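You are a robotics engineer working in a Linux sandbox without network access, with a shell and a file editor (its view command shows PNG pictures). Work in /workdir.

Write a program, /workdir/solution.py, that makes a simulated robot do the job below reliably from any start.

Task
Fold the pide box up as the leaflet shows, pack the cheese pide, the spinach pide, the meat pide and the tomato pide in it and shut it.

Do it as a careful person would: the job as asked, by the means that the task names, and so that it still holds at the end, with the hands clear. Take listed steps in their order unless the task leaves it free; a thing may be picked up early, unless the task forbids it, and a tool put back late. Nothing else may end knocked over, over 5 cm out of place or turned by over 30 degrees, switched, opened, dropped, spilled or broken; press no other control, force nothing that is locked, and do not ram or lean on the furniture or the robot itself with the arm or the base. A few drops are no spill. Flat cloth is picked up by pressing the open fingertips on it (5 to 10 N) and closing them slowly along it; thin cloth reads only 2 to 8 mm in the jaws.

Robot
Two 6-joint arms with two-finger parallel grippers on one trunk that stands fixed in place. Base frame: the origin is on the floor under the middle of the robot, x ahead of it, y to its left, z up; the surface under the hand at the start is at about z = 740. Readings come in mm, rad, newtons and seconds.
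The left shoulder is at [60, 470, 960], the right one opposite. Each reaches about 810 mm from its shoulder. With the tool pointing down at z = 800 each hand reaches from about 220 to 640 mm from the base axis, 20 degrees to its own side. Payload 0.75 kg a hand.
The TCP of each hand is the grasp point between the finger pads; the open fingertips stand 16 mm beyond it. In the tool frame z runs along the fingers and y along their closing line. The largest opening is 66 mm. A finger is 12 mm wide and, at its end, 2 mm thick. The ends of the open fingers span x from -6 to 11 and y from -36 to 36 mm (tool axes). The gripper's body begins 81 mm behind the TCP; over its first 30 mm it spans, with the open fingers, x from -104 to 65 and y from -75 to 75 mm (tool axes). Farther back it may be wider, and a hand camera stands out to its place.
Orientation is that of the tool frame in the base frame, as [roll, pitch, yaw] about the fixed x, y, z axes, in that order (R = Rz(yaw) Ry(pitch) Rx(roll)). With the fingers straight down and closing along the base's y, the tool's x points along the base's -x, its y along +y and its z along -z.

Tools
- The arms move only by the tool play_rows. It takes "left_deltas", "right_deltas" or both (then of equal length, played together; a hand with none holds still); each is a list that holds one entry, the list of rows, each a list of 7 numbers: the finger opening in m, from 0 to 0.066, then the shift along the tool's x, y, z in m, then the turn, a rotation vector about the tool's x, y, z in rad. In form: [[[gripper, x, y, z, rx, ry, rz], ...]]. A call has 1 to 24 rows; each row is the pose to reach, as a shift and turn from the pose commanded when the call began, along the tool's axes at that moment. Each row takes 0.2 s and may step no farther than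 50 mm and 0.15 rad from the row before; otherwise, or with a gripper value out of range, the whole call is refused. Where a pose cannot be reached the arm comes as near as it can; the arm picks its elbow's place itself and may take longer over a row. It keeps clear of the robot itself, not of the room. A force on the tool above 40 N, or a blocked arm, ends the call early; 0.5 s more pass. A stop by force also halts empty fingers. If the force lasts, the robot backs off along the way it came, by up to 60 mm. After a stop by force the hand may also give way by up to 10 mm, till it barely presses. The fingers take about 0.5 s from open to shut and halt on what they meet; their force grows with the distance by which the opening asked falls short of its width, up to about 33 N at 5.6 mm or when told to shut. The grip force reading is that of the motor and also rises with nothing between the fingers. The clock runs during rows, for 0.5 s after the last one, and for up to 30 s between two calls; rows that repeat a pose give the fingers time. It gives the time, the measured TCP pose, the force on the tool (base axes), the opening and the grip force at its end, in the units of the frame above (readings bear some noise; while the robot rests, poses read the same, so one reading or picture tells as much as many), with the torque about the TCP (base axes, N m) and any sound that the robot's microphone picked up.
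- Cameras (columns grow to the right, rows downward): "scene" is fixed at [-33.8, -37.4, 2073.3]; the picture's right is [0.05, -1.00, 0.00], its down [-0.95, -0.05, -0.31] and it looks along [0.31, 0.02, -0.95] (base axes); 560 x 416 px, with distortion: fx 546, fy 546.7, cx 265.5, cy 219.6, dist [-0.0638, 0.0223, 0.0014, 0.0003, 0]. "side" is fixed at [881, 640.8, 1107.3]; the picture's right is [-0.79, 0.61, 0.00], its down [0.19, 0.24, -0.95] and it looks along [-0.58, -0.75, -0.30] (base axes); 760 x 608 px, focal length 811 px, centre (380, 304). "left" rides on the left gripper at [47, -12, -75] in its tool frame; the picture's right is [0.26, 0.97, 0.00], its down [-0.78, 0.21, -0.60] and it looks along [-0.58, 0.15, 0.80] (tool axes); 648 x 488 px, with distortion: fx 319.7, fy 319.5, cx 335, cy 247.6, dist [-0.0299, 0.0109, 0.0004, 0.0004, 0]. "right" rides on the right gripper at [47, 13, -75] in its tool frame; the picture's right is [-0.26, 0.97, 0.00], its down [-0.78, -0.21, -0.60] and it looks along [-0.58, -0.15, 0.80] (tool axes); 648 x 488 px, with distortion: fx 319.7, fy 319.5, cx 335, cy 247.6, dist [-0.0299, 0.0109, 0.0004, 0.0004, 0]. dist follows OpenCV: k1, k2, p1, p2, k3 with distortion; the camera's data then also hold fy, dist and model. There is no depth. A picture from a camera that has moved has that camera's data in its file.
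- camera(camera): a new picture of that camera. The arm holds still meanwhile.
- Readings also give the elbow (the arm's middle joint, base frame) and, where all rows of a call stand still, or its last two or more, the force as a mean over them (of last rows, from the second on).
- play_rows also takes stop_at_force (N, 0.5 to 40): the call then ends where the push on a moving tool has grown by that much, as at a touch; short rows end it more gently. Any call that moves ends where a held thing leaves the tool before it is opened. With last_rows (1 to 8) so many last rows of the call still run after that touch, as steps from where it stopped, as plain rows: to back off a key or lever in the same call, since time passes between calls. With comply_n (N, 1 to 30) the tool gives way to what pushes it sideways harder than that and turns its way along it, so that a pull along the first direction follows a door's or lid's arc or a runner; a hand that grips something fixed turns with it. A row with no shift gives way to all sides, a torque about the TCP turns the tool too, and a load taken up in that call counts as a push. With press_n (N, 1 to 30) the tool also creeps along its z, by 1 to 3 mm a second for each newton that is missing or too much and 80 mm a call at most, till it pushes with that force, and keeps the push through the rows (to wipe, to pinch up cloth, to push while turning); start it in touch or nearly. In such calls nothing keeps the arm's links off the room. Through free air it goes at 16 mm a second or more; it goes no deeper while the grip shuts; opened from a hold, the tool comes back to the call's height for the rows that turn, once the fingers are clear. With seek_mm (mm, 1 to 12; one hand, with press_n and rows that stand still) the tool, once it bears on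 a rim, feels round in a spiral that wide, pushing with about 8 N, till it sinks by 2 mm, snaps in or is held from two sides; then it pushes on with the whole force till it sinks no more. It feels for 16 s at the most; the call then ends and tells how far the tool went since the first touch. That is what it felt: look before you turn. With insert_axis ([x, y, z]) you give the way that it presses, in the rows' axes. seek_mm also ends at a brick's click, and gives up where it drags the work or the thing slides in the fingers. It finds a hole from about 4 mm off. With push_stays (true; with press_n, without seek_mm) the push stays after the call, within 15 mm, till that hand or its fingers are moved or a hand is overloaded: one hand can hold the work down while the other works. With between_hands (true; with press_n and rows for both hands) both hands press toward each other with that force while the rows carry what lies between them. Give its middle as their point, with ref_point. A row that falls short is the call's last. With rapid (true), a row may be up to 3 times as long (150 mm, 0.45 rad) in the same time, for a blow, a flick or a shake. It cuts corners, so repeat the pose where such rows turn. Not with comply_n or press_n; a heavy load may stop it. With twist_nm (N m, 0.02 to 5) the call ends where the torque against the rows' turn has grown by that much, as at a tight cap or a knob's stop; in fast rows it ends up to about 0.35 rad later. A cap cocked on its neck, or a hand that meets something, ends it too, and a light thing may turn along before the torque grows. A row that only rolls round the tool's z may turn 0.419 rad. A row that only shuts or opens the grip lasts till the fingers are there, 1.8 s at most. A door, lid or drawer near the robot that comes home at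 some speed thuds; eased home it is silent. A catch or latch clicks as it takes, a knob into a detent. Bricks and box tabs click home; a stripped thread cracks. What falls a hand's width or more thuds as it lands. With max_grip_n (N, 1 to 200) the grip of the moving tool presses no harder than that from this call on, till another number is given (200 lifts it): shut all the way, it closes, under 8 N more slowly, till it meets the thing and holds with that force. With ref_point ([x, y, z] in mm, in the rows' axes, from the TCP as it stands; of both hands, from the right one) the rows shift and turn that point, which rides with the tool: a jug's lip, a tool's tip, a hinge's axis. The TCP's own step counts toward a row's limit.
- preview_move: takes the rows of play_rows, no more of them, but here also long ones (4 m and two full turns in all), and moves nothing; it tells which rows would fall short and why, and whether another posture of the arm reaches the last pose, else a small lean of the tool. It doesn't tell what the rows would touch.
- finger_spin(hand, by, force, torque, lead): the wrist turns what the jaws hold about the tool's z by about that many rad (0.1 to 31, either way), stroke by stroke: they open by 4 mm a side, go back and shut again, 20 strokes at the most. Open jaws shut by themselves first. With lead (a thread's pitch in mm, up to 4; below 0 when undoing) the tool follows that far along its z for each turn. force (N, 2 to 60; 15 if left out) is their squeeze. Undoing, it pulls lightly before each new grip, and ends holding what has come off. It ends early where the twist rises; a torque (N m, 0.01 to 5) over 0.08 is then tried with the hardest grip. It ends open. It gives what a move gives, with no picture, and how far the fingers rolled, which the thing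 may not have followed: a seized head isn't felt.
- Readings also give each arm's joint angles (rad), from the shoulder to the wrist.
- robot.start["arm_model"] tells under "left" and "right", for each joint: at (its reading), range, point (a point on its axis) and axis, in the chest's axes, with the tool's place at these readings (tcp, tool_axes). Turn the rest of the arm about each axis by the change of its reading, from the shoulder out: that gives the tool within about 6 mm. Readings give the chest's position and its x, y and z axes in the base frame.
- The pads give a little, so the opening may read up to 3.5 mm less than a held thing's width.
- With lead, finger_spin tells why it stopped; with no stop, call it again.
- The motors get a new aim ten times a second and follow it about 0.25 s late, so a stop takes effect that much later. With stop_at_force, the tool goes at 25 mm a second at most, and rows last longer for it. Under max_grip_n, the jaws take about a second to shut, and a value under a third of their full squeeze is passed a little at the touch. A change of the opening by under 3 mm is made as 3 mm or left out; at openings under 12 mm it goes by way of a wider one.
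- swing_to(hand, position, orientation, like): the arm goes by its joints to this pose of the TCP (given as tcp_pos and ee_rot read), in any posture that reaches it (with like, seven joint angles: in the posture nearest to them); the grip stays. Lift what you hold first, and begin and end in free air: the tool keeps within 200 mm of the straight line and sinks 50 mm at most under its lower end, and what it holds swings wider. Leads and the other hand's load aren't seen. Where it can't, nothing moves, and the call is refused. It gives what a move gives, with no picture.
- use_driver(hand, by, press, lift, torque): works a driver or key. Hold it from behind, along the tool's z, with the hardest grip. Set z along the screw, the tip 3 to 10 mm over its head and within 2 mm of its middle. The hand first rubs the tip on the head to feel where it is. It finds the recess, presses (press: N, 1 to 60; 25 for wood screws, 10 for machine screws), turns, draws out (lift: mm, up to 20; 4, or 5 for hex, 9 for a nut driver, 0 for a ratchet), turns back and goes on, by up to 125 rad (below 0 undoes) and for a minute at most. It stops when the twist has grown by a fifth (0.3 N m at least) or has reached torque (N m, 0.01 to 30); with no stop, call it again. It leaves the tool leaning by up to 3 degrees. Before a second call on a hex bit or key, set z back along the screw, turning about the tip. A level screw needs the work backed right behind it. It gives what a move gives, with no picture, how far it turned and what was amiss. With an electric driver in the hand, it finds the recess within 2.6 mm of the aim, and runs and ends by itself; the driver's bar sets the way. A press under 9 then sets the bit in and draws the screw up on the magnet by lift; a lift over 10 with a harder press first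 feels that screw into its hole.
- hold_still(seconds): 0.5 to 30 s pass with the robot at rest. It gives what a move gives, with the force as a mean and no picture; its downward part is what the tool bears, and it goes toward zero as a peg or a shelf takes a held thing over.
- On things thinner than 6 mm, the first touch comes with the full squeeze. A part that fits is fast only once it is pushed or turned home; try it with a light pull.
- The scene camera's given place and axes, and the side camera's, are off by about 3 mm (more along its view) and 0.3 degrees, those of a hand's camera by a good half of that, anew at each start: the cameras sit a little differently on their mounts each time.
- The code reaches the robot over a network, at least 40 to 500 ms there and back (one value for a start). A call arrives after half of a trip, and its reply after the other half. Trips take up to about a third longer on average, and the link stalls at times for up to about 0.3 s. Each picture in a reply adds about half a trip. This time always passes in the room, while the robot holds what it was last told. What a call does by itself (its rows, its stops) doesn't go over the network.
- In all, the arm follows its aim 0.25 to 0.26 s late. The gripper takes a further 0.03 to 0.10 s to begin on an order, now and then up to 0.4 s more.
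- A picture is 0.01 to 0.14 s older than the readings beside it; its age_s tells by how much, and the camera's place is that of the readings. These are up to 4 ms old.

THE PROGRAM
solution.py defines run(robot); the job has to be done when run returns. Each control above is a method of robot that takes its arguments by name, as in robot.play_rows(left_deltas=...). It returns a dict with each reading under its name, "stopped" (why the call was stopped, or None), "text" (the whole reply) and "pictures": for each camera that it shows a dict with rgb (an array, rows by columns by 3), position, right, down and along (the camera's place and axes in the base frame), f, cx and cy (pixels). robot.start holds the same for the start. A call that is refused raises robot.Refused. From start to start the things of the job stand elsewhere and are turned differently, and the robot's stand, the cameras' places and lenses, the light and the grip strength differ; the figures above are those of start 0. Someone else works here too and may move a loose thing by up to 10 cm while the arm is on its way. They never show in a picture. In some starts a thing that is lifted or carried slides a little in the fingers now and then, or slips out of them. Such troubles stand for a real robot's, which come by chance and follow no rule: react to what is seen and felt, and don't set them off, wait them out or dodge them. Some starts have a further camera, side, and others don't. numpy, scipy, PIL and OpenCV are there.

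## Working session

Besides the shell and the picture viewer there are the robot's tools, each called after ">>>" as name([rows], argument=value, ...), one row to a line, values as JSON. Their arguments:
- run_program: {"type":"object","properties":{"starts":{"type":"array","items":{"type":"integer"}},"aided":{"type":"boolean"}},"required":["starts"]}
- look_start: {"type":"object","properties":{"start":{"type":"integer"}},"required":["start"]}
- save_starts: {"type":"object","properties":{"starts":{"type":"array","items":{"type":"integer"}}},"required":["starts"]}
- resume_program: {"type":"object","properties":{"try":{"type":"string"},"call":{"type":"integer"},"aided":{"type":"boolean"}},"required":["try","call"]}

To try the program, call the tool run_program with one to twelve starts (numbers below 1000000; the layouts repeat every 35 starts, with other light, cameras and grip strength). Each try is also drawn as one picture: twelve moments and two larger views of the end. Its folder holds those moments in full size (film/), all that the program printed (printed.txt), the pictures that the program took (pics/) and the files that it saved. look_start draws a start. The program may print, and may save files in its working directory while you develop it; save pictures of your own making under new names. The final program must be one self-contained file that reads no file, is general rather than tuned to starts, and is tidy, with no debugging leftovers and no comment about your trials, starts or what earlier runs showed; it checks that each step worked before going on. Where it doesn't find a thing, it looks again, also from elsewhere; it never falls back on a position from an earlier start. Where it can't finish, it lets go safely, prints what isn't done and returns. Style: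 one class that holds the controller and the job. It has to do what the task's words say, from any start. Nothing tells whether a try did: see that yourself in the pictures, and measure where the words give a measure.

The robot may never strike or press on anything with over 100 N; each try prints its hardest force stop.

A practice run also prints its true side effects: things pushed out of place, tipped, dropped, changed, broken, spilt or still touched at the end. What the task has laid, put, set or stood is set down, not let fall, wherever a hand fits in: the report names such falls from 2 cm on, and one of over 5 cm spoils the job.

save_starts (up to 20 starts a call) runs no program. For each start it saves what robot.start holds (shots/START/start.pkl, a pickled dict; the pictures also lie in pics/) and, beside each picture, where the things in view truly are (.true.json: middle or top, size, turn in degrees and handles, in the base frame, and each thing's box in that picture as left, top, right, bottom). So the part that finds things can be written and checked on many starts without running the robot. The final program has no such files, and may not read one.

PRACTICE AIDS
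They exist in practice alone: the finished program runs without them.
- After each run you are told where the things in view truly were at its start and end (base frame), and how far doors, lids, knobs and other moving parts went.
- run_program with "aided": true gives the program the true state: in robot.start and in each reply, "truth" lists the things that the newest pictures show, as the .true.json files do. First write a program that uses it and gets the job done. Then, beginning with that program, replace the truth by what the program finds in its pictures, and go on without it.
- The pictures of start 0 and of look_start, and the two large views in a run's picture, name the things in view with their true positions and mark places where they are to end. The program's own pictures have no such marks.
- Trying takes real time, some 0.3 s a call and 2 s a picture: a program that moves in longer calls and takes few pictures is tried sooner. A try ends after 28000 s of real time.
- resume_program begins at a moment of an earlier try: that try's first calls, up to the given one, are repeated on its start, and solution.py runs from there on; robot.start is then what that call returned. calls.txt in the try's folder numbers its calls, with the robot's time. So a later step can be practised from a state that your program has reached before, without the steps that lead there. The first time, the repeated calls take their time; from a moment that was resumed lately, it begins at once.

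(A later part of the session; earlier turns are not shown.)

```bash
cd /workdir/dev2; cat dev.py dry.py probe.py o.sh whole.py mont.py; cat ../solution.py; ls /workdir /workdir/runs 2>/dev/null | tail -30
```

```text
"""Development harness: logging, marks, dry runs."""
import pickle, copy, time, os, traceback
from geo import *
from arms import Arms
from eyes import Eyes
from job import Job
np.set_printoptions(precision=1,suppress=True,linewidth=220)
TRUE={n:'pide box '+n.replace('near','left').replace('far','right').replace('wing','lid wing').replace('flap','lid flap') for n in CREASES}
SHORT={n:''.join(w[0] for w in n.split()) for n in CREASES}|{'front wall':'FW','wall top':'WT','inner wall':'IW','back wall':'BW','lid':'LID','flap':'FLAP'}
def true_box(seen):
    folds={n:seen[t]['now'] for n,t in TRUE.items() if t in seen}
    P=[(spot(n,folds,*(PANELS[n][3].min(0)+PANELS[n][3].max(0))/2)[:2],seen[t]['centre'][:2]) for n,t in TRUE.items() if t in seen and (PANELS[n][0]=='base' or PANELS[n][0] in folds) and 'wing' not in n and 'inner' not in n]
    if 'pide box' in seen: P.append(((0,0),seen['pide box']['centre'][:2]))
    if len(P)<4: return (vec(*seen['pide box']['centre'][:2],seen['pide box']['yaw']) if 'pide box' in seen else None),folds
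    A,B=(np.array(x,float) for x in zip(*P)); H=(A-A.mean(0)).T@(B-B.mean(0)); y=np.degrees(np.arctan2(H[0,1]-H[1,0],H[0,0]+H[1,1]))
    return vec(*(B.mean(0)-about('z',y)[:2,:2]@A.mean(0)),y),folds
class Dev(Job,Arms,Eyes):
    KEEP=('robot','out','marks','pics','debug','moves')
    def __init__(s,robot,resume=None):
        s.out=open('out.txt','w',buffering=1); s.marks={}; s.pics=[]; s.moves=[]; s.n=0; s.seen={}; s.flags={}; s.robot=robot
        if resume:
            s.__dict__.update(pickle.load(open(f'/workdir/runs/{resume[0]}/marks.pkl','rb'))[resume[1]])
            s.__dict__.setdefault('cast',{c:np.zeros(2) for c in MOUNT})
        else: Job.__init__(s,robot)
    def note(s,*a): print(f'[{s.n} {s.reply["time_s"]:.0f}s]',*a,file=s.out)
    def log_call(s):
        s.n+=1; r=s.reply
        extra=[l for l in r['text'].split('\n') if not l.split(':')[0] in r and 'allow a turn' not in l and 'stops so far' not in l]
        extra+=[f'{k}: {v}' for k,v in r.items() if 'sound' in k or 'heard' in k or 'click' in str(v)[:80]]
        if extra or r['stopped']: s.note('   !!',r['stopped'],extra)
    def log_picture(s,camera,reply):
        s.n+=1; s.seen={t['name']:t for t in (reply.get('truth') or [])}
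        s.pics.append(dict(camera=camera,n=s.n,picture=reply['pictures'][camera],seen=s.seen,vars=s.snapshot()))
    def log_move(s,h,moved,free):
        s.moves.append(dict(n=s.n,hand=h,aim=s.aim[h].copy(),q=s.joints(h),trend=s.trend[h].copy(),trim=s.trim[h].copy(),moved=moved,free=free,load=s.load[h].copy(),cmd=inverse(h,*s.command[h]),wrench=np.r_[s.reply[h+'_wrist_force'],s.reply[h+'_torque']]))
    SKIP=()
    def brief(s,f): return ' '.join(f'{SHORT[n]}{a:.0f}' for n,a in f.items() if abs(a)>1.5 and SHORT[n] not in s.SKIP)
    def truth(s):
        box,folds=true_box(s.seen); return box,s.brief(folds)
    def log_fit(s,p,state,doubt,found,missed,good):
        box,folds=s.truth(); c=p['camera']; d=''
        if c in HANDS:
            def rel(st): P,R=forward(c,p['joints']+s.error(c,st)); o,B=s.box_frame(st); return B.T@(P+R@TIP-o)
            d=f'tip {rel(state)} moved {rel(state)-rel(s.state)}'
        s.note('  see',c,'ok' if good else 'BAD',f'{found.sum()}/{missed.sum()}',d,'box',state[BOX],'' if box is None else f'err {state[BOX]-box}',s.brief(s.folds(state)),'| true',folds)
        px,f,m,_=s.debug; im=p['rgb'].copy()
        for u,ff,mm in zip(px,f,m): cv2.circle(im,tuple(np.rint(u).astype(int)),2,(0,0,255) if ff else (255,0,0) if mm else (255,255,0),-1)
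        cv2.imwrite(f'fit_{s.n:03d}_{c}.jpg',im[:,:,::-1])
    def peek(s,camera='scene'):
        s.log_picture(camera,s.robot.camera(camera=camera)); b=s.seen.get('pide box'); s.note('  peek',camera,*s.truth(),b and b['tilt'] or '')
    def probe(s,camera):
        keep=copy.deepcopy((s.state,s.doubt,s.seen_from)); s.loosen(3,1); s.look(camera); s.state,s.doubt,s.seen_from=keep
    def log_pide(s,p,kind,likeness,place,floor):
        t=s.seen.get(kind+' pide'); e=''
        if t: e=place-vec(*t['centre'][:2],t['yaw']-90); e[2]=(e[2]+90)%180-90
        s.note('  pide',kind,p['camera'],f'{likeness:.2f} floor {floor:.0f}',place,'in box',s.in_tray(place),'err',e,t and (t['foot_top_z'],t['tilt']))
    def pides(s,camera='scene'):
        s.log_picture(camera,s.robot.camera(camera=camera)); b,_=true_box(s.seen)
        for k in FILLINGS:
            t=s.seen.get(k+' pide')
            if t and b is not None and abs(t['centre'][0]-b[0])<130: s.note('   true',k,(vec(*t['centre'])-(*b[:2],TABLE))@about('z',b[2]),'yaw',round((t['yaw']-b[2])%180-90),'tilt',t['tilt'],'box',b)
    def status(s,h,f=0,tag=''):
        (p,R),(g,G),B=s.pose(h),s.goal(h),s.box_frame()[1]
        s.note(tag,h,'tip',s.fingertip(h,f),'err',(p-g)@B,'rot',np.degrees(rotvec(R@G.T))@B,'F',s.force(h),'gap',s.opening(h))
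    def check(s,h,q,g):
        a=s.aim[h]; bad=[]
        if min(q[2],a[2])<.72: bad.append(f'reach {q[2]:.2f}')
        if abs(a[3])>2.8 or abs(a[5])>2.9 or not .25<a[4]<2.1 or a[1]>1.2: bad.append(f'joints {np.round(a,2).tolist()}')
        P,R=s.goal(h)
        G=np.array([[x*(1-t)+X*t,y*(g/2+2+20*t),16-62*t] for t in np.linspace(0,1,8) for x,X in ((-1,-27),(10,21)) for y in (-1,1)]+[[x,y,z] for x in (-104,-55) for y in (-22,22) for z in (-98,-135)]+[[x,y,z] for x in (45,65) for y in (-24,24) for z in (-76,-95)]+[[x,y,z] for x in (-30,14) for y in (-max(52,42+g/2),max(52,42+g/2)) for z in (-70,-105)]+[[5,y*(g/2+40),-45] for y in (-1,1)])@R.T+P
        d=np.hypot(np.clip(G[:,0]-178,0,None),np.clip(G[:,2]-838,0,None)).min()
        if d<10: bad.append(f'stand {d:.0f}')
        if G[32:,2].min()<752: bad.append(f'table {G[32:,2].min()-740:.0f}')
        def balls(k):
            P,R=s.goal(k); return [(P+R@c,r) for c,r in gripper_balls(s.asked[k])]+[(P-R[:,2]*z,r) for z,r in ((115,38),(150,45),(200,52))]
        d=min(np.linalg.norm(c-C)-r-R for c,r in balls('left') for C,R in balls('right'))
        if d<15: bad.append(f'hands {d:.0f}')
        for b in bad:
            k=(s.n,h,b.split()[0])
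            if k not in s.flags: s.flags[k]=b; s.note('   CHECK',h,b,'line',[f.lineno for f in traceback.extract_stack() if f.filename.endswith('job.py')])
    def snapshot(s): return copy.deepcopy({k:v for k,v in s.__dict__.items() if k not in s.KEEP and k!='reply'}|{'reply':{k:v for k,v in s.reply.items() if k!='pictures'}})
    def mark(s,name='end'): s.marks[name]=s.snapshot(); s.note('MARK',name,s.n)
    def dump(s):
        s.mark(); pickle.dump(s.moves,open('moves.pkl','wb')); pickle.dump(s.pics,open('pics.pkl','wb')); pickle.dump(s.marks,open('marks.pkl','wb'))
"""Runs solution.py against an ideal robot, to catch unreachable poses and typos."""
import sys,runpy,os,pickle
sys.path[:0]=['/workdir/dev2','/workdir/dev']; import dev,util; from geo import *
os.makedirs('/tmp/dry',exist_ok=True); os.chdir('/tmp/dry'); D=dev.Dev
S=int(sys.argv[1]) if len(sys.argv)>1 else 25
def send(s,rows,options):
    for h in rows[0]:
        s.command[h]=rows[-1][h][:2]; q=s.aim[h]; P,R=forward(h,q); j=q*JOINT_SIGN[h]
        s.reply.update({h+'_joint angles':[j[0],j[1],0,*j[2:]],h+'_tcp_pos':P,h+'_ee_rot':Rotation.from_matrix(R).as_euler('xyz'),h+'_finger_gap':max(s.asked[h],2.5)})
    D.last=s; s.n+=1; s.reply['time_s']+=.9+.2*len(rows)
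def find(s): c,y=util.boxpose(util.truth(S)); s.state[BOX]=[*c,y]; return True
D.send=send; D.find_blank=find; D.picture=lambda s,c:{'camera':c}; D.absorb=lambda s,*a,**k:True; D.sight_fingers=D.probe=D.peek=D.status=D.learn=lambda *a,**k:None
def sight(s,p,kind,middle,half,floor,least):
    t=util.truth(S)[kind+' pide']
    return vec(*s.state[BOX]) if floor==TABLE+CARD else vec(*t['centre'][:2],t['yaw']%180-90)
D.sight_pide=sight; D.pides=lambda *a:None
D.dump=lambda s:print('time',s.reply['time_s'],'calls',s.n)
class Rb:
    def hold_still(s,seconds): return D.last.reply
    start=pickle.load(open(f'/workdir/shots/{S}/start.pkl','rb'))
try: runpy.run_path('/workdir/solution.py')['run'](Rb())
finally: os.system('grep -E "CHECK|MARK|grip" out.txt')
import sys; sys.path.insert(0,'/workdir/dev2')
from geo import *
np.set_printoptions(precision=2,suppress=True,linewidth=200)
def way(box,tip,tool,opening=0,finger=0):
    B=about('z',box[2]); T=B@tool
    return vec(box[0],box[1],TABLE)+B@vec(*tip)-T@(TIP+vec(0,finger*opening/2,0)),T,opening
def balls(P,R,g): return [(P+R@c,r) for c,r in gripper_balls(g)]+[(P-R[:,2]*z,r) for z,r in ((115,38),(150,45),(200,52))]
def clear(a,b): return min(np.linalg.norm(c-C)-r-R for c,r in balls(*a) for C,R in balls(*b))
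def hull(P,R,g): return np.array([[x*(1-t)+X*t,y*(g/2+2+20*t),16-62*t] for t in np.linspace(0,1,8) for x,X in ((-1,-27),(10,21)) for y in (-1,1)]+[[x,y,z] for x in (-104,-55) for y in (-22,22) for z in (-98,-135)]+[[x,y,z] for x in (45,65) for y in (-24,24) for z in (-76,-95)]+[[x,y,z] for x in (-30,14) for y in (-max(52,42+g/2),max(52,42+g/2)) for z in (-70,-105)]+[[5,y*(g/2+40),-45] for y in (-1,1)])@R.T+P
def stand(w):
    G=hull(*w); return np.hypot(np.clip(G[:,0]-178,0,None),np.clip(G[:,2]-838,0,None)).min()
def low(w): return hull(*w)[32:,2].min()-TABLE
def show(h,w,other=None): return f'{inverse(h,*w[:2])} stand {stand(w):.0f} low {low(w):.0f}'+('' if other is None else f' hands {clear(w,other):.0f}')
#!/bin/bash
# o.sh START [pattern]: the last run's log
d=$(ls -d /workdir/runs/*_start$1 | tail -1); echo $d; grep -E "${2:-.}" $d/out.txt | sed "s/  */ /g; s/\[ /[/g; s/'//g; s/; the commanded pose is now the measured one//" | cut -c1-${3:-190}
import sys; sys.path.insert(0,'/workdir/dev2')
from dev import *
def run(robot):
    a=Dev(robot)
    try: a.work()
    finally: a.dump()
import sys,glob,cv2,numpy as np
d=sys.argv[1]; ns=sys.argv[2].split(','); cols=int(sys.argv[3]) if len(sys.argv)>3 else 3; w=int(sys.argv[4]) if len(sys.argv)>4 else 520
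ims=[]
for n in ns:
    f=glob.glob(f'{d}/fit_{int(n):03d}_*.jpg') or [x for x in glob.glob(f'{d}/pics/*.png') if int(x.split('/')[-1].split('_')[0])==int(n)]
    for x in f[:1]:
        im=cv2.resize(cv2.imread(x),(w,w*3//4),interpolation=cv2.INTER_AREA)
        if x[:-4].endswith('t'): im=im[::-1,::-1].copy()
        cv2.putText(im,x.split('/')[-1][:-4],(4,16),0,.5,(0,255,255),1); ims.append(im)
while len(ims)%cols: ims.append(ims[0]*0)
cv2.imwrite('/tmp/v.png',np.vstack([np.hstack(ims[i:i+cols]) for i in range(0,len(ims),cols)]))
import sys; sys.path.insert(0,'/workdir/dev2')
from dev import *
def run(robot):
    a=Dev(robot,resume=('059_start17','packed cheese'))
    try:
        a.park(*HANDS); kind='spinach'; floor=BOARD
        scene=a.picture('scene'); place=a.sight_pide(scene, kind, (500, 0), (260, 480), BOARD, 0.3)
        hand, tool, tip, tilt = a.grip_for(place, floor)
        def over(back, opening, aside=0, height=0):
            axes = about('z', place[2])
            return vec(*place[:2], floor + height) + axes @ (tip - tool @ (TIP + vec(-aside, 0, back))), axes @ tool, opening, np.zeros(6)
        a.fly(hand, over(110, 66, 20, 30))
        for back, half in ((70, (110, 110)), (25, (15, 15))):
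            place = a.sight_pide(a.picture(hand), kind, place, half, floor, 0.28)
            a.move(hand, [over(back, 66, back / 4)], free=True)
        a.settle(hand, over(6, 66)); a.move(hand, [over(0, 58)], 5); a.peek(hand)
        a.move(hand, [over(0, 0)], rest=3, max_grip_n=4.5)
        for h in (0,0,0,8,16,26,36,46,56,66,76,76):
            a.move(hand,[over(0,0,0,h)],12,carrying=True); a.peek(hand); t=a.seen.get('spinach pide')
            a.note(h,a.opening(hand),a.reply[hand+'_grasp_force'],t and (t['centre'],t['yaw'],t['tilt']))
    finally: a.dump()
037_start4
038_start25
039_start25
040_start25
041_start25
042_start25
043_start25
044_start25
045_start25
046_start25
047_start25
048_start25
049_start25
050_start25
051_start25
052_start25
053_start25
054_start25
055_start25
056_start25
057_start25
058_start25
059_start10
059_start17
059_start2
059_start24
059_start29
059_start34
060_start29
061_start17
```

```bash
cd /workdir/dev2; grep -vE "settle|CHECK" ../runs/059_start17/out.txt | sed "s/  */ /g; s/\[ /[/g; s/'//g; s/; the commanded pose is now the measured one//" | cut -c1-175 | head -230
```

```text
[0 0s] see scene ok 269/0 box [343.7 -147.9 -12.1] | true 
[12 22s] see left ok 192/3 tip [-95.3 196.8 162.4] moved [3.5 15.6 -5.3] box [342.2 -147.8 -12.1] err [-0.6 10.1 -0.1] | true 
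[12 22s] see right ok 170/0 tip [-49.7 -53.8 166.9] moved [-2.6 17.4 -9.1] box [346.4 -150.3 -11.9] err [3.6 7.6 0.1] | true 
[12 22s] see left ok 182/0 tip [-68.5 226.7 106.7] moved [-1.7 -0.7 -0.5] box [347. -148.6 -12. ] err [4.2 9.3 0. ] | true 
[12 22s] see right ok 135/0 tip [6.1 -76.6 108.9] moved [3.6 -0.5 0.7] box [352.3 -147.6 -11.5] err [9.5 10.3 0.6] | true 
[12 22s] see left ok 93/4 tip [-122.5 190.6 90.1] moved [-0.8 -0.1 -0.1] box [346.5 -149.8 -11. ] err [3.8 8.2 1.1] | true 
[12 22s] see right ok 93/3 tip [-72.4 -57.3 84.5] moved [-2.6 0.7 0.1] box [348.3 -149.4 -10.8] err [5.5 8.6 1.3] | true 
[12 22s] see left ok 92/0 tip [-40.7 184.1 79.9] moved [-0. 0.3 -0.2] box [348.4 -147.2 -11. ] err [5.7 10.7 1.1] | true 
[12 22s] see right ok 72/0 tip [11.5 -37.2 77.2] moved [0.4 -1.9 -0.3] box [347.4 -148.2 -10.7] err [4.7 9.7 1.4] | true 
[12 22s] see left ok 192/1 tip [-95.5 196.5 162.4] moved [2.2 0.9 1.2] box [345.6 -147.8 -10.7] err [2.9 10.1 1.4] | true 
[12 22s] see right ok 171/0 tip [-50.7 -53.6 167.2] moved [-3.4 1.3 -0.8] box [346.8 -148.1 -10.6] err [4.1 9.8 1.4] | true 
[12 22s] see left ok 179/0 tip [-68.4 227.1 106.7] moved [-2. -0.8 -0.6] box [347.9 -146.6 -10.8] err [5.2 11.4 1.3] | true 
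[12 22s] see right ok 139/0 tip [3.2 -76.2 109. ] moved [1.7 0.3 0.6] box [350.7 -146.7 -10.4] err [8. 11.3 1.7] | true 
[12 22s] see left ok 94/4 tip [-122.5 190.4 90.3] moved [-0.5 -0.5 -0.2] box [350.5 -146.6 -10.4] err [7.8 11.3 1.6] | true 
[12 22s] see right ok 92/4 tip [-73.5 -57.4 84.3] moved [-0.8 -0.2 1.1] box [347.2 -148.2 -10.7] err [4.4 9.7 1.4] | true 
[12 22s] see left ok 91/0 tip [-40.8 184.1 80.1] moved [0. 0.1 -0. ] box [347.3 -147. -10.8] err [4.6 10.9 1.2] | true 
[12 22s] see right ok 77/0 tip [10.5 -37.1 77.3] moved [0.4 -1.5 -0. ] box [346.6 -148.1 -10.5] err [3.8 9.8 1.6] | true 
[12 22s] MARK calibrated 12
[14 31s] see left ok 66/0 tip [25.3 186.2 83.9] moved [-0.7 1.9 0.5] box [347.1 -148.4 -10.6] err [4.4 9.6 1.5] | true 
[15 31s] see right ok 70/0 tip [12.9 -80. 84.7] moved [-0.1 -0.9 1.2] box [347.3 -148.2 -10.6] err [4.6 9.8 1.5] | true 
[17 35s] pressing left tip [18.4 216.2 4.3] err [-1.6 1.3 1.3] rot [0.1 0.1 -0. ] F [-1.7 3.3 14.8] gap 65.7
[17 35s] pressing right tip [17.9 -111.3 3.4] err [-1.9 -1.4 0.3] rot [-0.4 0.3 0. ] F [-1.7 -2.2 9.2] gap 65.4
[18 38s] dragged left tip [18.8 218.1 4.3] err [0.5 2. -0.1] rot [-0. 0. -0.] F [4.6 -1.3 5.6] gap 65.7
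[18 38s] dragged right tip [21.3 -114.3 4.3] err [3.2 -2.9 0.9] rot [0. -0.3 0. ] F [-2.7 -9.3 12.5] gap 66.1
[19 38s] see scene ok 141/0 box [317.9 -94.2 -0.1] err [2.9 9.5 1.1] | true 
[20 38s] see left ok 60/9 tip [-4.1 191.9 15.8] moved [-0.5 -0.4 0.6] box [318.3 -94. -0. ] err [3.4 9.4 1.2] | true 
[21 38s] see right ok 50/0 tip [17.5 -77.7 14.8] moved [0.5 -0.6 -0.2] box [317.9 -93.7 -0.1] err [3.1 9.7 1.1] | true 
[21 38s] pressing left tip [-3.1 222. 4.7] err [0.3 2. -0.1] rot [-0. 0. -0.] F [4.7 -1. 5.6] gap 65.7
[21 38s] pressing right tip [17.5 -109.5 3.8] err [3.4 -2.7 0.9] rot [0. -0.3 0. ] F [-2.2 -9.4 12.5] gap 66.1
[22 41s] dragged left tip [-3.3 223.6 4.7] err [-0.2 1.7 -0. ] rot [0. -0.2 0.2] F [4.4 -2.2 4.3] gap 65.7
[22 41s] dragged right tip [19.2 -111. 3.9] err [1.6 -1.5 -0. ] rot [-0.2 -0.4 -0. ] F [3.2 -3.1 13.3] gap 65.7
[23 41s] see scene ok 155/0 box [311.9 -91.2 1.8] err [3. 9.3 1.3] | true 
[24 41s] see left ok 61/12 tip [-13.6 193.4 16.1] moved [-0.8 -0.5 -0. ] box [312.2 -90.9 1.7] err [3.3 9.6 1.2] | true 
[25 41s] see right ok 49/0 tip [18.5 -78. 14.9] moved [0.2 0.2 -0.2] box [312.1 -91. 1.6] err [3.2 9.5 1.1] | true 
[25 41s] pressing left tip [-12.7 224.3 4.6] err [-0.2 1.7 -0. ] rot [0. -0.2 0.2] F [4.4 -2.1 4.3] gap 65.7
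[25 41s] pressing right tip [17.8 -109.5 3.7] err [1.6 -1.5 -0. ] rot [-0.2 -0.4 -0. ] F [3.3 -3. 13.3] gap 65.7
[26 43s] dragged left tip [-13.1 225.1 4.7] err [-0.2 1. 0.1] rot [0.1 -0. 0.2] F [5.1 -1.1 4.1] gap 65.7
[26 43s] dragged right tip [17.9 -109.9 3.8] err [-0.1 -0.6 -0. ] rot [-0.1 -0. 0.2] F [-1.1 -3.9 11.9] gap 65.4
[27 43s] see scene ok 149/0 box [309.2 -90.2 2.5] err [3.2 9.5 1.2] | true 
[28 43s] see left ok 61/10 tip [-18.9 194.2 16.2] moved [-0.4 -0.2 -0. ] box [309.4 -90. 2.4] err [3.3 9.6 1.1] | true 
[29 43s] see right ok 49/0 tip [19. -78.1 14.9] moved [0.4 0.1 0.1] box [309.2 -90.1 2.3] err [3.1 9.6 1.1] | true 
[30 47s] MARK shoved far side 30
[33 52s] holds left tip [-53.4 28.3 4.6] err [-1.3 0.2 0.7] rot [0.2 -0. -0.3] F [-2. 4.9 16.5] gap 0.0
[35 53s] see right ok 70/0 tip [129. -119.2 73. ] moved [-1.3 0.9 0.3] box [310. -91. 2.4] err [3.7 10.6 1.2] | true 
[37 55s] see right ok 48/0 tip [130.4 -118.6 27.8] moved [-0.1 0.1 0.7] box [310. -90.9 2.3] err [3.6 10.9 1.2] | true 
[39 58s] on table right tip [130.6 -149.6 1. ] err [-0.4 0.2 0.3] rot [-0.1 0.3 0.1] F [-6.3 -3.9 10.9] gap 62.3
[40 60s] at edge right tip [131.3 -142.6 1.1] err [0.6 -1.3 0.3] rot [-0.3 0.5 -0.3] F [-7.7 -9.6 6.4] gap 63.1
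[41 62s] squeezed right tip [131.2 -80.4 4.5] err [-0.1 0.3 0.5] rot [0. -0.3 0. ] F [3.1 1.8 20. ] gap 61.9
[42 66s] !! stopped in row 11 (right hand): the held thing left the tool []
[44 68s] peak right tip [131.7 -82.2 5.4] err [0.6 0.9 -0.8] rot [0.4 0.3 -0. ] F [-1.6 -1.7 14.6] gap 53.6
[47 72s] see right ok 55/0 tip [134.3 -112.7 43.9] moved [-0.8 -0.5 1. ] box [309.8 -92. 3. ] err [2.9 10.6 1.5] ffe19 | true ffe17
[47 72s] MARK prised far side 47
[49 78s] before edge right tip [141.9 -141.6 11. ] err [3.8 1.8 2.8] rot [0.4 -0.5 -0.6] F [0.1 0.6 -0.5] gap 44.5
[51 82s] pinched right tip [139.5 -109. 42. ] err [1.4 0.2 3.1] rot [0.3 -0.6 0.1] F [-1.4 -2.2 3.9] gap 1.9
[52 86s] wall 85 right tip [69.9 -112.8 24.3] err [-1. -0.3 1.6] rot [0.4 0.3 -0.4] F [-4.4 -6. 8.4] gap 2.7
[53 86s] peek right [305.6 -103.2 0.9] fs84 ffe56 
[55 102s] wall 140 right tip [105.2 -129.4 26.9] err [-1.6 1.4 -0.3] rot [-0. 0. 0.3] F [-1.3 0.5 1.4] gap 2.3
[56 102s] peek right [306. -103.1 0.9] fs144 ffe-22 fbe-21 
[58 111s] ear 150 right tip [93.2 -38.6 23.2] err [-0.1 -3.1 2.8] rot [-0.2 0.2 1.4] F [-8.8 -10.3 6. ] gap 2.3
[59 111s] peek right [307.2 -102.2 1.6] fs83 ffe155 fbe-9 
[62 118s] see left ok 75/0 tip [-51.1 26.5 83.9] moved [-1.9 1. -0.4] box [311.5 -93.5 2.4] err [4.4 8.6 0.8] fs90 ffe83 | true fs86 ffe83 fbe-9
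[63 118s] see right ok 32/5 tip [61.1 -81. 83.5] moved [0.6 -0.5 -0. ] box [310.4 -94.4 2.8] err [3.4 7.8 1.2] fs87 ffe84 | true fs86 ffe83 fbe-9
[63 118s] MARK folded far side 63
[65 121s] see left ok 37/1 tip [16.9 182.4 87. ] moved [-1.7 -1.7 0.8] box [311.3 -92.9 2.8] err [4.3 9.4 1.1] fs85 ffe84 | true fs86 ffe83 fbe-9
[66 121s] see right ok 60/1 tip [22.8 -77.6 86.7] moved [0.5 0.7 0.5] box [311.2 -93. 2.7] err [4.2 9.2 1.1] fs85 ffe85 | true fs86 ffe83 fbe-9
[68 125s] pressing left tip [19.9 215.3 4.4] err [0.1 0.4 1.7] rot [-0.3 0.2 0.3] F [-2.7 6.9 16.9] gap 66.1
[68 125s] pressing right tip [20.7 -109.6 5. ] err [0.5 0.1 2.1] rot [0.1 -0.4 0.1] F [-0.9 0.5 10.4] gap 65.4
[69 126s] dragged left tip [20.4 214. 4.7] err [0.5 -0.9 0.2] rot [-0.2 0.1 -0.1] F [-5.3 2.4 8.1] gap 65.4
[69 126s] dragged right tip [22. -108.5 5.2] err [1.2 0.9 0.2] rot [0.1 -0.2 -0.1] F [-6.7 -3.1 5.6] gap 65.7
[70 126s] see scene ok 162/4 box [341.6 -82. 4.5] err [2.4 10.1 0.9] fs85 ffe85 | true fs85 ffe82 fbe-9
[71 126s] see left ok 38/4 tip [20.5 185.1 15.8] moved [-1.5 -0.6 -0.2] box [342. -81.4 4.6] err [2.7 10.6 1. ] fs86 ffe85 | true fs85 ffe82 fbe-9
[72 126s] see right ok 29/0 tip [27.1 -77.3 15.4] moved [-0.1 -0.6 -0.4] box [342.1 -81.4 4.7] err [2.8 10.5 1.1] fs86 ffe84 | true fs85 ffe82 fbe-9
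[73 130s] MARK shoved near side 73
[75 133s] lost command left [1.4 10. -14.4 1.1 3.7 -2. ]
[76 135s] holds left tip [52.7 27.9 4. ] err [0.7 -0.1 0.1] rot [-0. -0.2 -0.2] F [-1.4 3.7 14.6] gap 0.0
[78 137s] see right ok 83/0 tip [-131.8 -114. 73.4] moved [-1.8 5.1 -1. ] box [342.9 -84.9 5.3] err [2.5 7.9 1.7] fs86 ffe84 | true fs85 ffe82 fbe-9
[80 138s] see right ok 62/0 tip [-130.5 -119.2 30.4] moved [-0.2 -0.4 -1. ] box [343. -84.6 5.3] err [2.5 8.3 1.8] fs86 ffe84 | true fs85 ffe82 fbe-9
[82 142s] on table right tip [-129.7 -149.3 1.5] err [1.2 0.3 -0. ] rot [0.2 -0.4 0.1] F [-0.5 -1. 3.7] gap 61.9
[83 143s] at edge right tip [-130.7 -141.7 1.7] err [0.3 -0.3 -0. ] rot [-0.2 0.1 -0. ] F [-3.8 -10.1 5.3] gap 63.5
[84 145s] squeezed right tip [-130. -80.7 4.3] err [0.5 -0.3 -0.2] rot [-0.1 -0.5 -0.2] F [2.8 2.4 18.4] gap 60.8
[85 149s] !! stopped in row 11 (right hand): the held thing left the tool []
[87 151s] peak right tip [-131. -81.8 6.1] err [-0.3 0.2 -0.2] rot [-0.2 -0.1 0.2] F [-4.1 -3.7 18.1] gap 55.1
[90 155s] see right ok 65/0 tip [-128.5 -110.9 41.8] moved [0.3 -1.5 -0.7] box [341. -83. 5.8] err [1.2 8.5 1.9] nfe17 fs86 ffe84 | true nfe16 fs85 ffe82 fbe-9
[90 155s] MARK prised near side 90
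[92 160s] before edge right tip [-140.3 -144.5 5.2] err [0.4 0.5 -0.4] rot [0.3 -0.1 0.3] F [-0.9 1.5 -1. ] gap 44.8
[94 164s] pinched right tip [-139.7 -109.5 40.6] err [1. 0.1 1.2] rot [0.3 -0.2 -0.2] F [0.5 -1.3 5.2] gap 1.9
[95 168s] wall 85 right tip [-69.5 -110.9 22.8] err [1.8 1.2 1.3] rot [0.7 -0.4 -0. ] F [-7.3 -1.3 4.6] gap 2.7
[96 168s] peek right [340.9 -89.5 4.3] ns81 nfe55 fs85 ffe82 fbe-9 
[98 185s] wall 140 right tip [-107.4 -129.2 24.5] err [0.3 1.1 -1.9] rot [0.3 0.1 0.5] F [-4.6 -2.5 1.8] gap 2.3
[99 185s] peek right [340.8 -89.1 4.6] ns144 nfe-22 nbe-21 fs85 ffe82 fbe-9 
[101 194s] ear 150 right tip [-92.4 -35.9 19.3] err [1.1 -0.1 0.1] rot [0.3 -0.5 0.1] F [4. 6.6 -4.6] gap 2.3
[102 194s] peek right [339.3 -91.1 5.6] ns82 nfe157 nbe-9 fs85 ffe82 fbe-9 
[105 200s] see left ok 50/2 tip [54.7 34.2 76.8] moved [0.4 1.2 0.1] box [341.5 -84.8 6.3] err [2.4 6.2 0.7] ns87 nfe84 fs86 ffe84 | true ns86 nfe84 fs85 ffe82 fbe-9
[106 200s] see right ok 50/3 tip [-54.8 -83.5 82.8] moved [-1.5 -1.1 1.8] box [342.5 -83.2 6.7] err [3.4 7.9 1.1] ns88 nfe87 fs86 ffe84 | true ns86 nfe84 fs85 ffe82 fbe-9
[106 200s] MARK folded near side 106
[109 207s] holds left tip [-10.7 71.1 2.5] err [-0.8 1. -1.3] rot [0.2 -0.4 -0.3] F [0.4 -0.2 17.2] gap 0.0
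[111 208s] see right ok 35/0 tip [26.1 -173. 73.8] moved [-0.6 -1.6 -0.3] box [342.6 -82.2 6.8] err [3.5 9. 1.2] ns87 nfe85 fs86 ffe84 | true ns86 nbe-9 fs85 ffe82 fbe-9
[113 210s] see right ok 34/0 tip [28. -171.3 24.9] moved [-0.2 -0.6 0. ] box [342.5 -81.8 6.8] err [3.4 9.4 1.3] ns87 nfe85 fs86 ffe84 | true ns86 nbe-9 fs85 ffe82 fbe-9
[116 214s] on table right tip [27.5 -193.2 -0.6] err [-0.4 0.5 -0.5] rot [0.3 0.3 0.1] F [-2.5 -0.1 7.4] gap 47.9
[117 216s] at edge right tip [27.1 -186.4 -0.3] err [-0.5 -1. -0.3] rot [-0.1 0.5 -0.5] F [-5.8 -8.4 5. ] gap 49.0
[118 218s] squeezed right tip [27.4 -138.3 2.7] err [0. -0.1 -0.1] rot [0.3 0. -0.4] F [2. -0.1 19.7] gap 47.9
[119 221s] peak right tip [22.4 -139.5 3.7] err [-4.1 0.9 -1.2] rot [-0. 1.5 0.7] F [-9.4 -4. 21.3] gap 40.3
[122 226s] see right ok 37/0 tip [24.1 -165.7 37.7] moved [-0.1 -1.3 0. ] box [341.8 -80.8 7. ] err [2.3 10.3 1.5] IW10 ns87 nfe85 fs86 ffe84 | true IW10 ns86 nfe84 nbe-9 ffe8
[122 226s] MARK prised front 122
[124 230s] before edge right tip [28.7 -194.5 2.9] err [0.8 0. 0.4] rot [-0. 0.2 -0.2] F [-1.8 1.3 -1. ] gap 44.8
[126 236s] pinched right tip [27.7 -156.9 63.1] err [-0.3 -2.8 -1. ] rot [0. 0. -0.2] F [2.2 -0.9 -0.2] gap 1.9
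[127 239s] hemmed right tip [26.2 -107.1 49.7] err [-1.7 -0.1 -3.7] rot [0.7 0.9 -0. ] F [-3.7 -6. 3.8] gap 1.9
[128 239s] peek right [339.9 -91. 5.6] FW19 WT16 IW101 ns86 nfe84 nbe-9 fs86 ffe82 fbe-9 
[129 243s] raised right tip [26.5 -66.7 81.5] err [-1.3 -1.1 -1.4] rot [-0.3 0.8 -0.1] F [-10.6 -8.8 0.3] gap 1.9
[130 243s] peek right [340.2 -91. 5.9] FW76 WT8 IW56 ns84 nfe87 nbe-9 fs84 ffe87 fbe-9 
[132 246s] peek right [340.3 -91.2 5.9] FW37 WT6 IW52 ns84 nbe-9 fs84 ffe83 fbe-9 
[132 246s] MARK raised front 132
[134 253s] wall up right tip [37.3 -88.1 38.8] err [1.3 1.3 1.9] rot [-0.3 -0. -0.1] F [-1.8 -4.1 -1.2] gap 66.1
[135 253s] peek right [340.3 -91. 5.9] FW91 WT6 IW52 ns83 nfe90 nbe-9 fs82 ffe91 fbe-9 
[136 256s] hem 90 right tip [35.9 -45.1 59.9] err [-0.1 2.2 1.3] rot [-0. -0.1 0. ] F [0.2 -2.3 -0.5] gap 50.9
[137 256s] peek right [340.6 -91. 5.9] FW91 WT10 IW77 ns83 nfe91 nbe-9 fs82 ffe91 fbe-9 
[138 259s] hem 120 right tip [37.5 -50.4 38.5] err [1.4 0.9 0.1] rot [-0.1 -0. -0.2] F [-2.3 -3.2 4.7] gap 40.3
[139 259s] peek right [340.7 -90.9 6. ] FW91 WT14 IW106 ns83 nfe91 nbe-9 fs83 ffe91 fbe-9 
[140 262s] hem 140 right tip [37.5 -56.5 31.4] err [1.5 1.1 3.5] rot [0.1 -0.2 -0.1] F [-6.1 -6.2 7.5] gap 31.9
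[141 262s] peek right [340.8 -90.9 6. ] FW89 WT20 IW114 ns84 nfe90 nbe-9 fs84 ffe90 fbe-9 
[142 264s] hem 160 right tip [37.9 -62.8 26.3] err [1.8 2.4 6.7] rot [0.8 -0.4 -0. ] F [-6.3 -7.1 10.7] gap 23.9
[143 264s] peek right [340.7 -90.8 6.1] FW90 WT33 IW118 ns86 nfe90 nbe-9 fs86 ffe90 fbe-9 
[144 265s] hem 176 right tip [37.8 -72.9 21.6] err [1.7 1.7 7.2] rot [0.8 -0.1 0.1] F [-7.8 -7.8 10.6] gap 13.7
[145 265s] peek right [341. -90.7 6.1] FW90 WT47 IW124 ns87 nfe90 nbe-9 fs87 ffe90 fbe-9 
[146 267s] squeezed right tip [37.8 -78. 19.9] err [1.7 0.3 6.2] rot [0.4 -0.3 0.6] F [-7.7 -8.4 10.2] gap 9.1
[147 267s] peek right [340.9 -90.6 6. ] FW91 WT57 IW122 ns88 nfe90 nbe-9 fs88 ffe90 fbe-9 
[147 267s] MARK squeezed front 147
[152 277s] pulling right tip [41.1 -84.7 19.3] err [0.5 -1.4 -1.9] rot [0.1 -0.1 0. ] F [6.2 3. 7.6] gap 9.9
[152 277s] pressing left tip [-77.2 -90. 51.4] err [2.7 0.9 -1.8] rot [0.4 -1.4 -0.3] F [1.3 -0.6 26.7] gap 0.0
[153 277s] peek right [345.2 -96.3 5.4] FW90 WT65 IW115 ns88 nfe90 nbe-9 fs88 ffe90 fbe-9 
[154 281s] pulling right tip [40.3 -85.5 18.4] err [-0.2 -2.3 -2.8] rot [0. 0. 0.] F [6.3 2.8 7.1] gap 10.3
[154 281s] pressing left tip [-78. -90.3 50. ] err [2. 0.6 -3.3] rot [0.4 -1.3 -0.3] F [0.5 -0.3 27.1] gap 0.0
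[155 281s] peek right [345.1 -96.9 5.2] FW90 WT74 IW107 ns88 nfe90 nbe-9 fs88 ffe90 fbe-9 
[156 285s] pulling right tip [40.1 -86. 17.7] err [-0.4 -2.8 -3.6] rot [-0. 0.1 -0.1] F [5.5 2.7 5.9] gap 10.3
[156 285s] pressing left tip [-78.2 -90.3 49.7] err [1.7 0.6 -3.6] rot [0.4 -1.3 -0.4] F [1. -0.2 26.7] gap 0.0
[157 285s] peek right [344.9 -97.3 5.1] FW90 WT79 IW101 ns89 nfe90 nbe-9 fs89 ffe90 fbe-9 
[158 289s] !! None [heard: click, click]
[158 289s] pulling right tip [40. -85.9 17.6] err [-0.6 -2.8 -3.7] rot [0. 0.1 -0.1] F [4.9 3.3 10.3] gap 10.3
[158 289s] pressing left tip [-78.3 -90.3 49.1] err [1.7 0.6 -4.1] rot [0.4 -1.2 -0.4] F [0.9 -0.8 28.5] gap 0.0
[159 289s] peek right [344.8 -97.8 5.2] FW90 WT80 IW100 ns89 nfe90 nbe-9 fs89 ffe90 fbe-9 
[162 300s] seated left tip [-78.2 -91.1 49.3] err [1.8 -0.2 -4. ] rot [0.3 -1.1 -0.4] F [2.7 -5.5 27.8] gap 0.0
[163 300s] peek right [344.7 -98.1 5.2] FW90 WT81 IW98 ns89 nfe90 nbe-9 fs89 ffe90 fbe-9 
[165 303s] see left ok 82/0 tip [-81. -86.9 121.4] moved [-3.2 5. -1.1] box [345.6 -85.3 6.9] err [1.2 13.7 1.4] FW89 WT89 IW90 ns89 nfe90 fs90 ffe90 | true FW90 WT81 IW98 ns8
[166 303s] see right ok 72/0 tip [38.8 -83.5 92.5] moved [-1.5 2.7 -0.5] box [347.1 -87.6 6.8] err [2.7 11.4 1.2] FW88 WT89 IW90 ns89 nfe90 fs90 ffe90 | true FW90 WT81 IW98 ns
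[166 303s] MARK seated 166
[170 309s] see right ok 84/0 tip [21.3 -83.8 109. ] moved [-0.2 -0.5 0.1] box [347.2 -87.1 6.8] err [2.8 11.9 1.3] FW87 WT88 IW90 ns89 nfe90 fs90 ffe90 | true FW90 WT81 IW98 n
[172 312s] has front wall right tip [19.9 -83.3 25.8] err [-0.1 -0.4 -0.2] rot [0.1 0. 0. ] F [-2.4 -0.3 0.1] gap 8.4
[173 315s] dragged right tip [22. -86.2 26.8] err [2. -3.1 0.8] rot [-0.2 -0.1 0.2] F [-3.9 -5.5 9.6] gap 8.4
[175 320s] see left ok 89/3 tip [75. 123.2 110.4] moved [-5.4 1.7 -1. ] box [335.9 -15.3 -0.5] err [2. 13.1 0.7] FW87 WT88 IW90 ns89 nfe90 fs90 ffe90 | true FW90 WT81 IW100 ns
[177 326s] has ear left tip [77.2 104.2 28.9] err [-3. -0.1 1.1] rot [-0.3 0.2 -0.5] F [-1.3 -0.9 -0.6] gap 1.9
[178 330s] ear peak left tip [93.2 43.6 27.6] err [-5.2 -4.3 -0.3] rot [-0.2 0.2 -1.1] F [-3.7 0.6 1.4] gap 1.9
[179 330s] peek left [332.3 -25.5 -0.3] FW90 WT81 IW100 ns89 nfe90 fs89 ffe90 fbe157 
[182 337s] see left ok 76/0 tip [72.8 85.2 131. ] moved [-0.9 0.2 0.2] box [337. -16. -0.1] err [2.8 8.9 1.3] FW87 WT88 IW90 ns89 nfe90 fs91 ffe90 fbe88 | true FW90 WT80 IW100
[182 337s] MARK folded far back ear 182
[184 340s] see left ok 68/8 tip [-82.1 121.1 111.7] moved [0.3 -1. -0.5] box [336.8 -15.4 -0.3] err [2.4 9.5 1.2] FW87 WT88 IW90 ns90 nfe90 fs91 ffe90 fbe89 | true FW90 WT80 I
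[186 347s] has ear left tip [-80.3 104.8 27.9] err [0.1 0.5 -0.2] rot [-0. 0.3 0.8] F [0.7 -2.1 0.7] gap 1.9
[187 351s] ear peak left tip [-95.5 48.2 28.1] err [3.3 0.3 0.1] rot [0.2 -0.3 1.5] F [2.3 0.2 -1. ] gap 1.9
[188 351s] peek left [334.6 -24.3 -1.7] FW90 WT80 IW100 ns89 nfe90 nbe156 fs89 ffe90 fbe85 
[191 357s] see left ok 160/1 tip [-72.9 84.3 127.6] moved [-0.1 -0.9 -1.2] box [336.1 -14.9 -0.6] err [1.5 9.3 1.2] FW87 WT88 IW90 ns90 nfe90 nbe86 fs91 ffe90 fbe86 | true FW9
[191 357s] MARK folded near back ear 191
[195 364s] see right ok 86/0 tip [19.5 -84.4 98.3] moved [-0.2 -1.5 0.1] box [336.1 -14.3 -0.5] err [1.4 10.1 1.2] FW87 WT87 IW90 ns90 nfe90 nbe86 fs91 ffe90 fbe87 | true FW90
[198 369s] holds right tip [-0.6 -1.1 4.8] err [-0.6 -1. 1. ] rot [-0.3 -0.1 0.4] F [-2.8 -3.6 17.3] gap 0.0
[199 370s] lost command left [1.5 -12.2 12.3 -19.8 -0.7 18.1]
[200 370s] see left ok 60/0 tip [-2.7 324.2 74. ] moved [0.7 0.9 0.6] box [336.4 -15.3 -0.5] err [1.6 8.9 1.2] FW88 WT87 IW90 ns90 nfe90 nbe86 fs91 ffe90 fbe86 | true FW90 WT7
[202 372s] see left ok 57/0 tip [1.3 322.4 26.1] moved [-0.5 0.3 0.3] box [336.5 -15.4 -0.6] err [1.8 8.7 1.1] FW88 WT87 IW90 ns90 nfe90 nbe85 fs91 ffe90 fbe86 | true FW90 WT7
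[206 377s] on table left tip [2.7 343.8 0.4] err [2.7 -0.6 0.4] rot [0.2 -0.3 0.3] F [-2.6 1.5 10.2] gap 42.2
[207 378s] at edge left tip [2.5 338.6 0.3] err [2.7 2.3 0.2] rot [0.5 0.2 0.4] F [-5.3 11.9 9.5] gap 43.7
[208 380s] squeezed left tip [3.6 296.5 2.7] err [1. -0.8 -0.5] rot [-0.1 0. 0.1] F [0.3 -0.4 23.3] gap 40.3
[209 384s] peak left tip [4.3 297.8 4.3] err [1.7 -0.2 -0.1] rot [0.5 -0.1 0.1] F [-3.2 3.7 20.5] gap 36.9
[212 389s] see left ok 63/0 tip [6.1 318.4 33.1] moved [-0.4 -0.5 -0.5] box [335. -14.3 -0.8] err [0.1 9.5 1. ] FW88 WT87 IW90 FLAP15 ns90 nfe90 nbe85 fs91 ffe90 fbe86 | true 
[212 389s] MARK prised flap 212
[214 394s] before edge left tip [2.7 343.5 4.3] err [2.5 0.4 1.5] rot [0.2 -0.3 -0.2] F [-1.2 -1.4 -1.2] gap 44.5
[215 400s] pinched left tip [0.1 272.5 154.1] err [0. 2.6 -1.3] rot [0.7 -0.1 0.2] F [-0.1 1.7 -1.2] gap 9.5
[216 400s] peek left [335.3 -23.6 -1.9] FW90 WT79 IW100 BW24 FLAP23 ns89 nfe90 fs89 ffe90 fbe85 
[217 405s] lid up left tip [3. 48.5 235.9] err [3.1 3.1 -2.7] rot [0.6 -0.4 0.6] F [-3.3 5.3 -1.5] gap 49.8
[218 405s] peek left [335.4 -23.5 -1.8] FW90 WT79 IW100 BW88 FLAP22 ns89 nfe90 fs89 ffe90 fbe89 
[220 416s] peek left [335.5 -23.3 -1.8] FW90 WT79 IW100 BW89 FLAP22 ns89 nfe90 fs89 ffe90 fbe90 
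[224 426s] see left ok 139/0 tip [-0.4 292.9 231.9] moved [-1.2 -0. 0.5] box [335.9 -14.6 -0.7] err [0.2 8.6 1.1] FW88 WT87 IW90 BW41 FLAP15 ns90 nfe90 nbe85 fs91 ffe90 fbe86 
[225 426s] see scene ok 347/0 box [338. -14.8 -0.7] err [2.1 8.3 1.3] FW88 WT87 IW90 BW41 FLAP15 ns90 nfe89 nbe85 fs91 ffe90 fbe86 | true FW90 WT79 IW100 BW41 FLAP19 ns89 nfe9
[225 426s] MARK raised lid 225
[227 429s] see left ok 46/0 tip [125.2 236.4 175.5] moved [0.4 -0.1 -0.2] box [337.8 -15.1 -0.5] err [1.8 8. 1.5] FW88 WT87 IW90 BW41 FLAP17 ns90 nfe89 nbe85 fs91 ffe90 fbe86 
[229 433s] has wing left tip [138.1 164.2 153. ] err [2. 1.1 -4. ] rot [0.5 -0. 0.3] F [3.9 -1.1 1. ] gap 6.8
[230 433s] peek left [336.1 -22.9 -2. ] FW90 WT79 IW100 BW61 ns89 nfe90 fs89 ffe90 fbe87 
[232 442s] wing 120 left tip [91. 172.4 155.1] err [0.7 -2.2 1. ] rot [-0.7 0.2 0.5] F [0.7 -2.8 1.3] gap 2.3
[233 442s] peek left [335.3 -21.8 -1.5] FW90 WT79 IW100 BW52 LID5 FLAP14 nfe90 fs89 ffe90 fw133 
[234 444s] wing peak left tip [92.4 195.7 140.3] err [7.1 14.5 -9.8] rot [-2.6 1.7 6.7] F [2.7 11.3 -4.3] gap 4.6
[235 444s] peek left [335.9 -23.1 -2.4] FW90 WT79 IW100 BW54 LID-10 FLAP-8 nfe90 fs89 ffe90 fw140 
[236 455s] wing peak left tip [92.2 195.8 141.8] err [6.7 14.8 -8.4] rot [-2.6 1.3 6.2] F [3.8 8.9 -6. ] gap 4.6
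[237 455s] peek left [335.1 -22.6 -2.6] FW90 WT79 IW100 BW54 LID-10 FLAP-8 nfe90 fs89 ffe90 fw140 
[240 461s] see left ok 125/0 tip [107.5 185.1 228.2] moved [-4.2 1.4 -1. ] box [339.1 -14.9 -1.3] err [3.8 7.2 1.3] FW88 WT87 IW90 BW39 FLAP17 ns90 nfe89 nbe85 fs91 ffe89 fbe8
[240 461s] MARK folded far wing 240
[241 466s] lost command left [-3.7 6.4 -12.7 15.6 -5.4 -20.8]
[242 466s] see left ok 113/10 tip [-120.9 241.5 171.6] moved [0.5 -0.2 0.8] box [339. -15.3 -1.4] err [3.7 6.8 1.2] FW89 WT87 IW90 BW40 LID-2 FLAP17 ns90 nfe89 nbe80 fs91 ffe8
[244 471s] has wing left tip [-138.1 161.3 158. ] err [-2. -1.5 0.8] rot [-0.5 -0.4 -0.8] F [-2.8 0.1 -0.7] gap 4.2
[245 471s] peek left [335.5 -21.9 -2.7] FW90 WT79 IW100 BW66 ns89 nfe90 fs89 ffe90 fbe88 
[247 480s] wing 120 left tip [-87.6 175.2 154. ] err [2.7 0.6 -0.2] rot [-0.8 -0.6 -0.5] F [0.1 1. 0.7] gap 2.7
[248 480s] peek left [335.7 -22. -2.6] FW90 WT79 IW100 BW50 LID5 FLAP-2 nfe90 nw133 fs89 ffe90 
[249 482s] wing peak left tip [-88.5 184. 145.8] err [-3. 3. -4.6] rot [-0.4 -1.5 -4.4] F [-11.7 6. -2.3] gap 4.6
[250 482s] peek left [339.3 -25.7 -0.1] FW90 WT79 IW100 BW55 LID-9 FLAP-9 ns89 nw141 fs89 ffe90 
[251 493s] wing peak left tip [-89.1 183.6 145.4] err [-3.5 2.9 -5.2] rot [-0.2 -0.7 -3.4] F [-8.8 5.5 -2. ] gap 4.6
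[252 493s] peek left [341.4 -26.4 0.6] FW90 WT79 IW100 BW54 LID-9 FLAP-8 ns89 nw140 fs89 ffe90 1
[255 499s] see left ok 178/6 tip [-105. 197.3 227.2] moved [4.7 4.6 -0.4] box [343.4 -14.5 1.4] err [1.9 10.8 1.2] FW88 WT87 IW90 BW39 LID2 FLAP17 ns90 nfe89 nbe80 nw85 fs91 f
[255 499s] MARK folded near wing 255
[257 503s] see left BAD 91/20 tip [-0.5 299.6 219.1] moved [-0.4 1.9 0.2] box [343.6 -16.4 1.3] err [2.2 8.9 1.1] FW89 WT87 IW90 BW39 LID2 FLAP17 ns90 nfe89 nbe80 nw85 fs91 ff
[259 507s] has flap left tip [-1.4 256.7 156.5] err [-1.3 -0.5 -0.5] rot [-0. 0.1 -0.2] F [-1.9 -0.6 0.4] gap 1.9
[260 510s] flap peak left tip [0.7 254.5 113.5] err [0.7 -2.7 -0.8] rot [-0.5 0.1 -0.1] F [-3.6 3.8 0.7] gap 1.9
[261 510s] peek left [341.5 -25.1 0.1] FW90 WT79 IW100 BW27 FLAP110 ns89 nfe90 fs89 ffe90 
[264 516s] see left ok 100/0 tip [-0.1 241.5 239.8] moved [-1.7 2. -0.5] box [343. -16. 0.9] err [1.6 9.1 0.7] FW89 WT87 IW90 BW35 LID3 FLAP63 ns90 nfe89 nbe80 nw85 fs91 ffe89
[266 519s] see right ok 74/0 tip [0.7 1.7 95.2] moved [0.1 0.9 0.2] box [343.6 -16.7 1.1] err [2.5 8.6 1.1] FW88 WT87 IW90 BW34 LID3 FLAP64 ns90 nfe89 nbe80 nw85 fs91 ffe89 fb
[266 519s] MARK folded flap 266
[268 522s] see scene ok 544/9 box [343.4 -16.9 1.1] err [2.4 23.2 1.1] FW89 WT87 IW90 BW36 LID2 FLAP63 ns90 nfe89 nbe80 nw85 fs91 ffe89 fbe86 fw83 | true FW90 WT79 IW100 FLAP5
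[268 522s] pide cheese scene 0.82 floor 752 [575. 184. 4.] in box [235.5 196.3 2.9] err [-1. 12. 2.] ([752.0, 774.0], 0)
[268 522s] grip left 20.0 0.0 0.0 554.3139582006854
[270 526s] pide cheese left 0.84 floor 740 [575. 182. 3.] in box [235.5 194.3 1.9] err [-1. 10. 1.] ([752.0, 774.0], 0)
[270 526s] pide cheese left 0.81 floor 752 [574. 188. 3.] in box [234.6 200.3 1.9] err [-2. 16. 1.] ([752.0, 774.0], 0)
[272 528s] pide cheese left 0.66 floor 740 [576. 182. 4.] in box [236.5 194.3 2.9] err [0. 10. 2.] ([752.0, 774.0], 0)
[272 528s] pide cheese left 0.63 floor 752 [574. 189. 3.] in box [234.6 201.3 1.9] err [-2. 17. 1.] ([752.0, 774.0], 0)
[274 530s] pide cheese left 0.59 floor 752 [574. 189. 4.] in box [234.6 201.3 2.9] err [-2. 17. 2.] ([752.0, 774.0], 0)
[276 532s] at pide left tip [234.9 200.8 17.6] err [0.3 -0.6 1.4] rot [0. 0. -0.3] F [-3. 0.8 -0.6] gap 58.1
[277 534s] has pide left tip [232.4 201.4 13. ] err [-2.2 0.1 -3.2] rot [0. 0.2 -0.3] F [3.5 -2. -0.2] gap 40.3
[277 534s] 4.4
[278 536s] lifted left tip [233.2 210.3 87. ] err [-1.1 0.3 2.3] rot [0.2 -0.1 0.1] F [0.1 -0.3 -0.9] gap 36.1
[279 536s] peek left [341.3 -25.4 0.1] BW39 FLAP57 nw83 fs89 ffe90 fbe85 fw83 
[279 536s] {name: cheese pide, centre: [574.0, 180.0, 837.0], size: [124.0, 42.0, 22.0], yaw: -87.0, tilt: 0, foot_top_z: [826.0, 848.0]}
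[280 541s] over tray left tip [29.4 3.5 75.1] err [-0.7 -0.6 2.8] rot [0.1 -0.3 -0.4] F [3.3 -5.2 -0.3] gap 36.1
[281 541s] true cheese [29. -1.6 84. ] yaw 0 tilt 0 box [341. -25.4 -0. ]
[283 545s] set down left tip [29. 3.7 8.9] err [-1. -0.4 0.8] rot [0.1 -0.1 -0.1] F [-1.3 0.6 -1.3] gap 36.1
[284 545s] true cheese [29. -1.6 18. ] yaw 0 tilt 0 box [341. -25.4 -0. ]
[286 548s] see left ok 133/0 tip [28.8 42.8 118. ] moved [-0.1 -1.3 -0.8] box [343.5 -16.7 1.1] err [2.3 8.7 1.1] FW89 WT87 IW90 BW36 LID2 FLAP63 ns90 nfe89 nbe80 nw85 fs91 ff
[286 548s] pide cheese left 0.79 floor 743 [372.5 -16.7 2. ] in box [29. -0.6 0.9] err [2.5 10.3 2. ] ([743.0, 765.0], 0)
```

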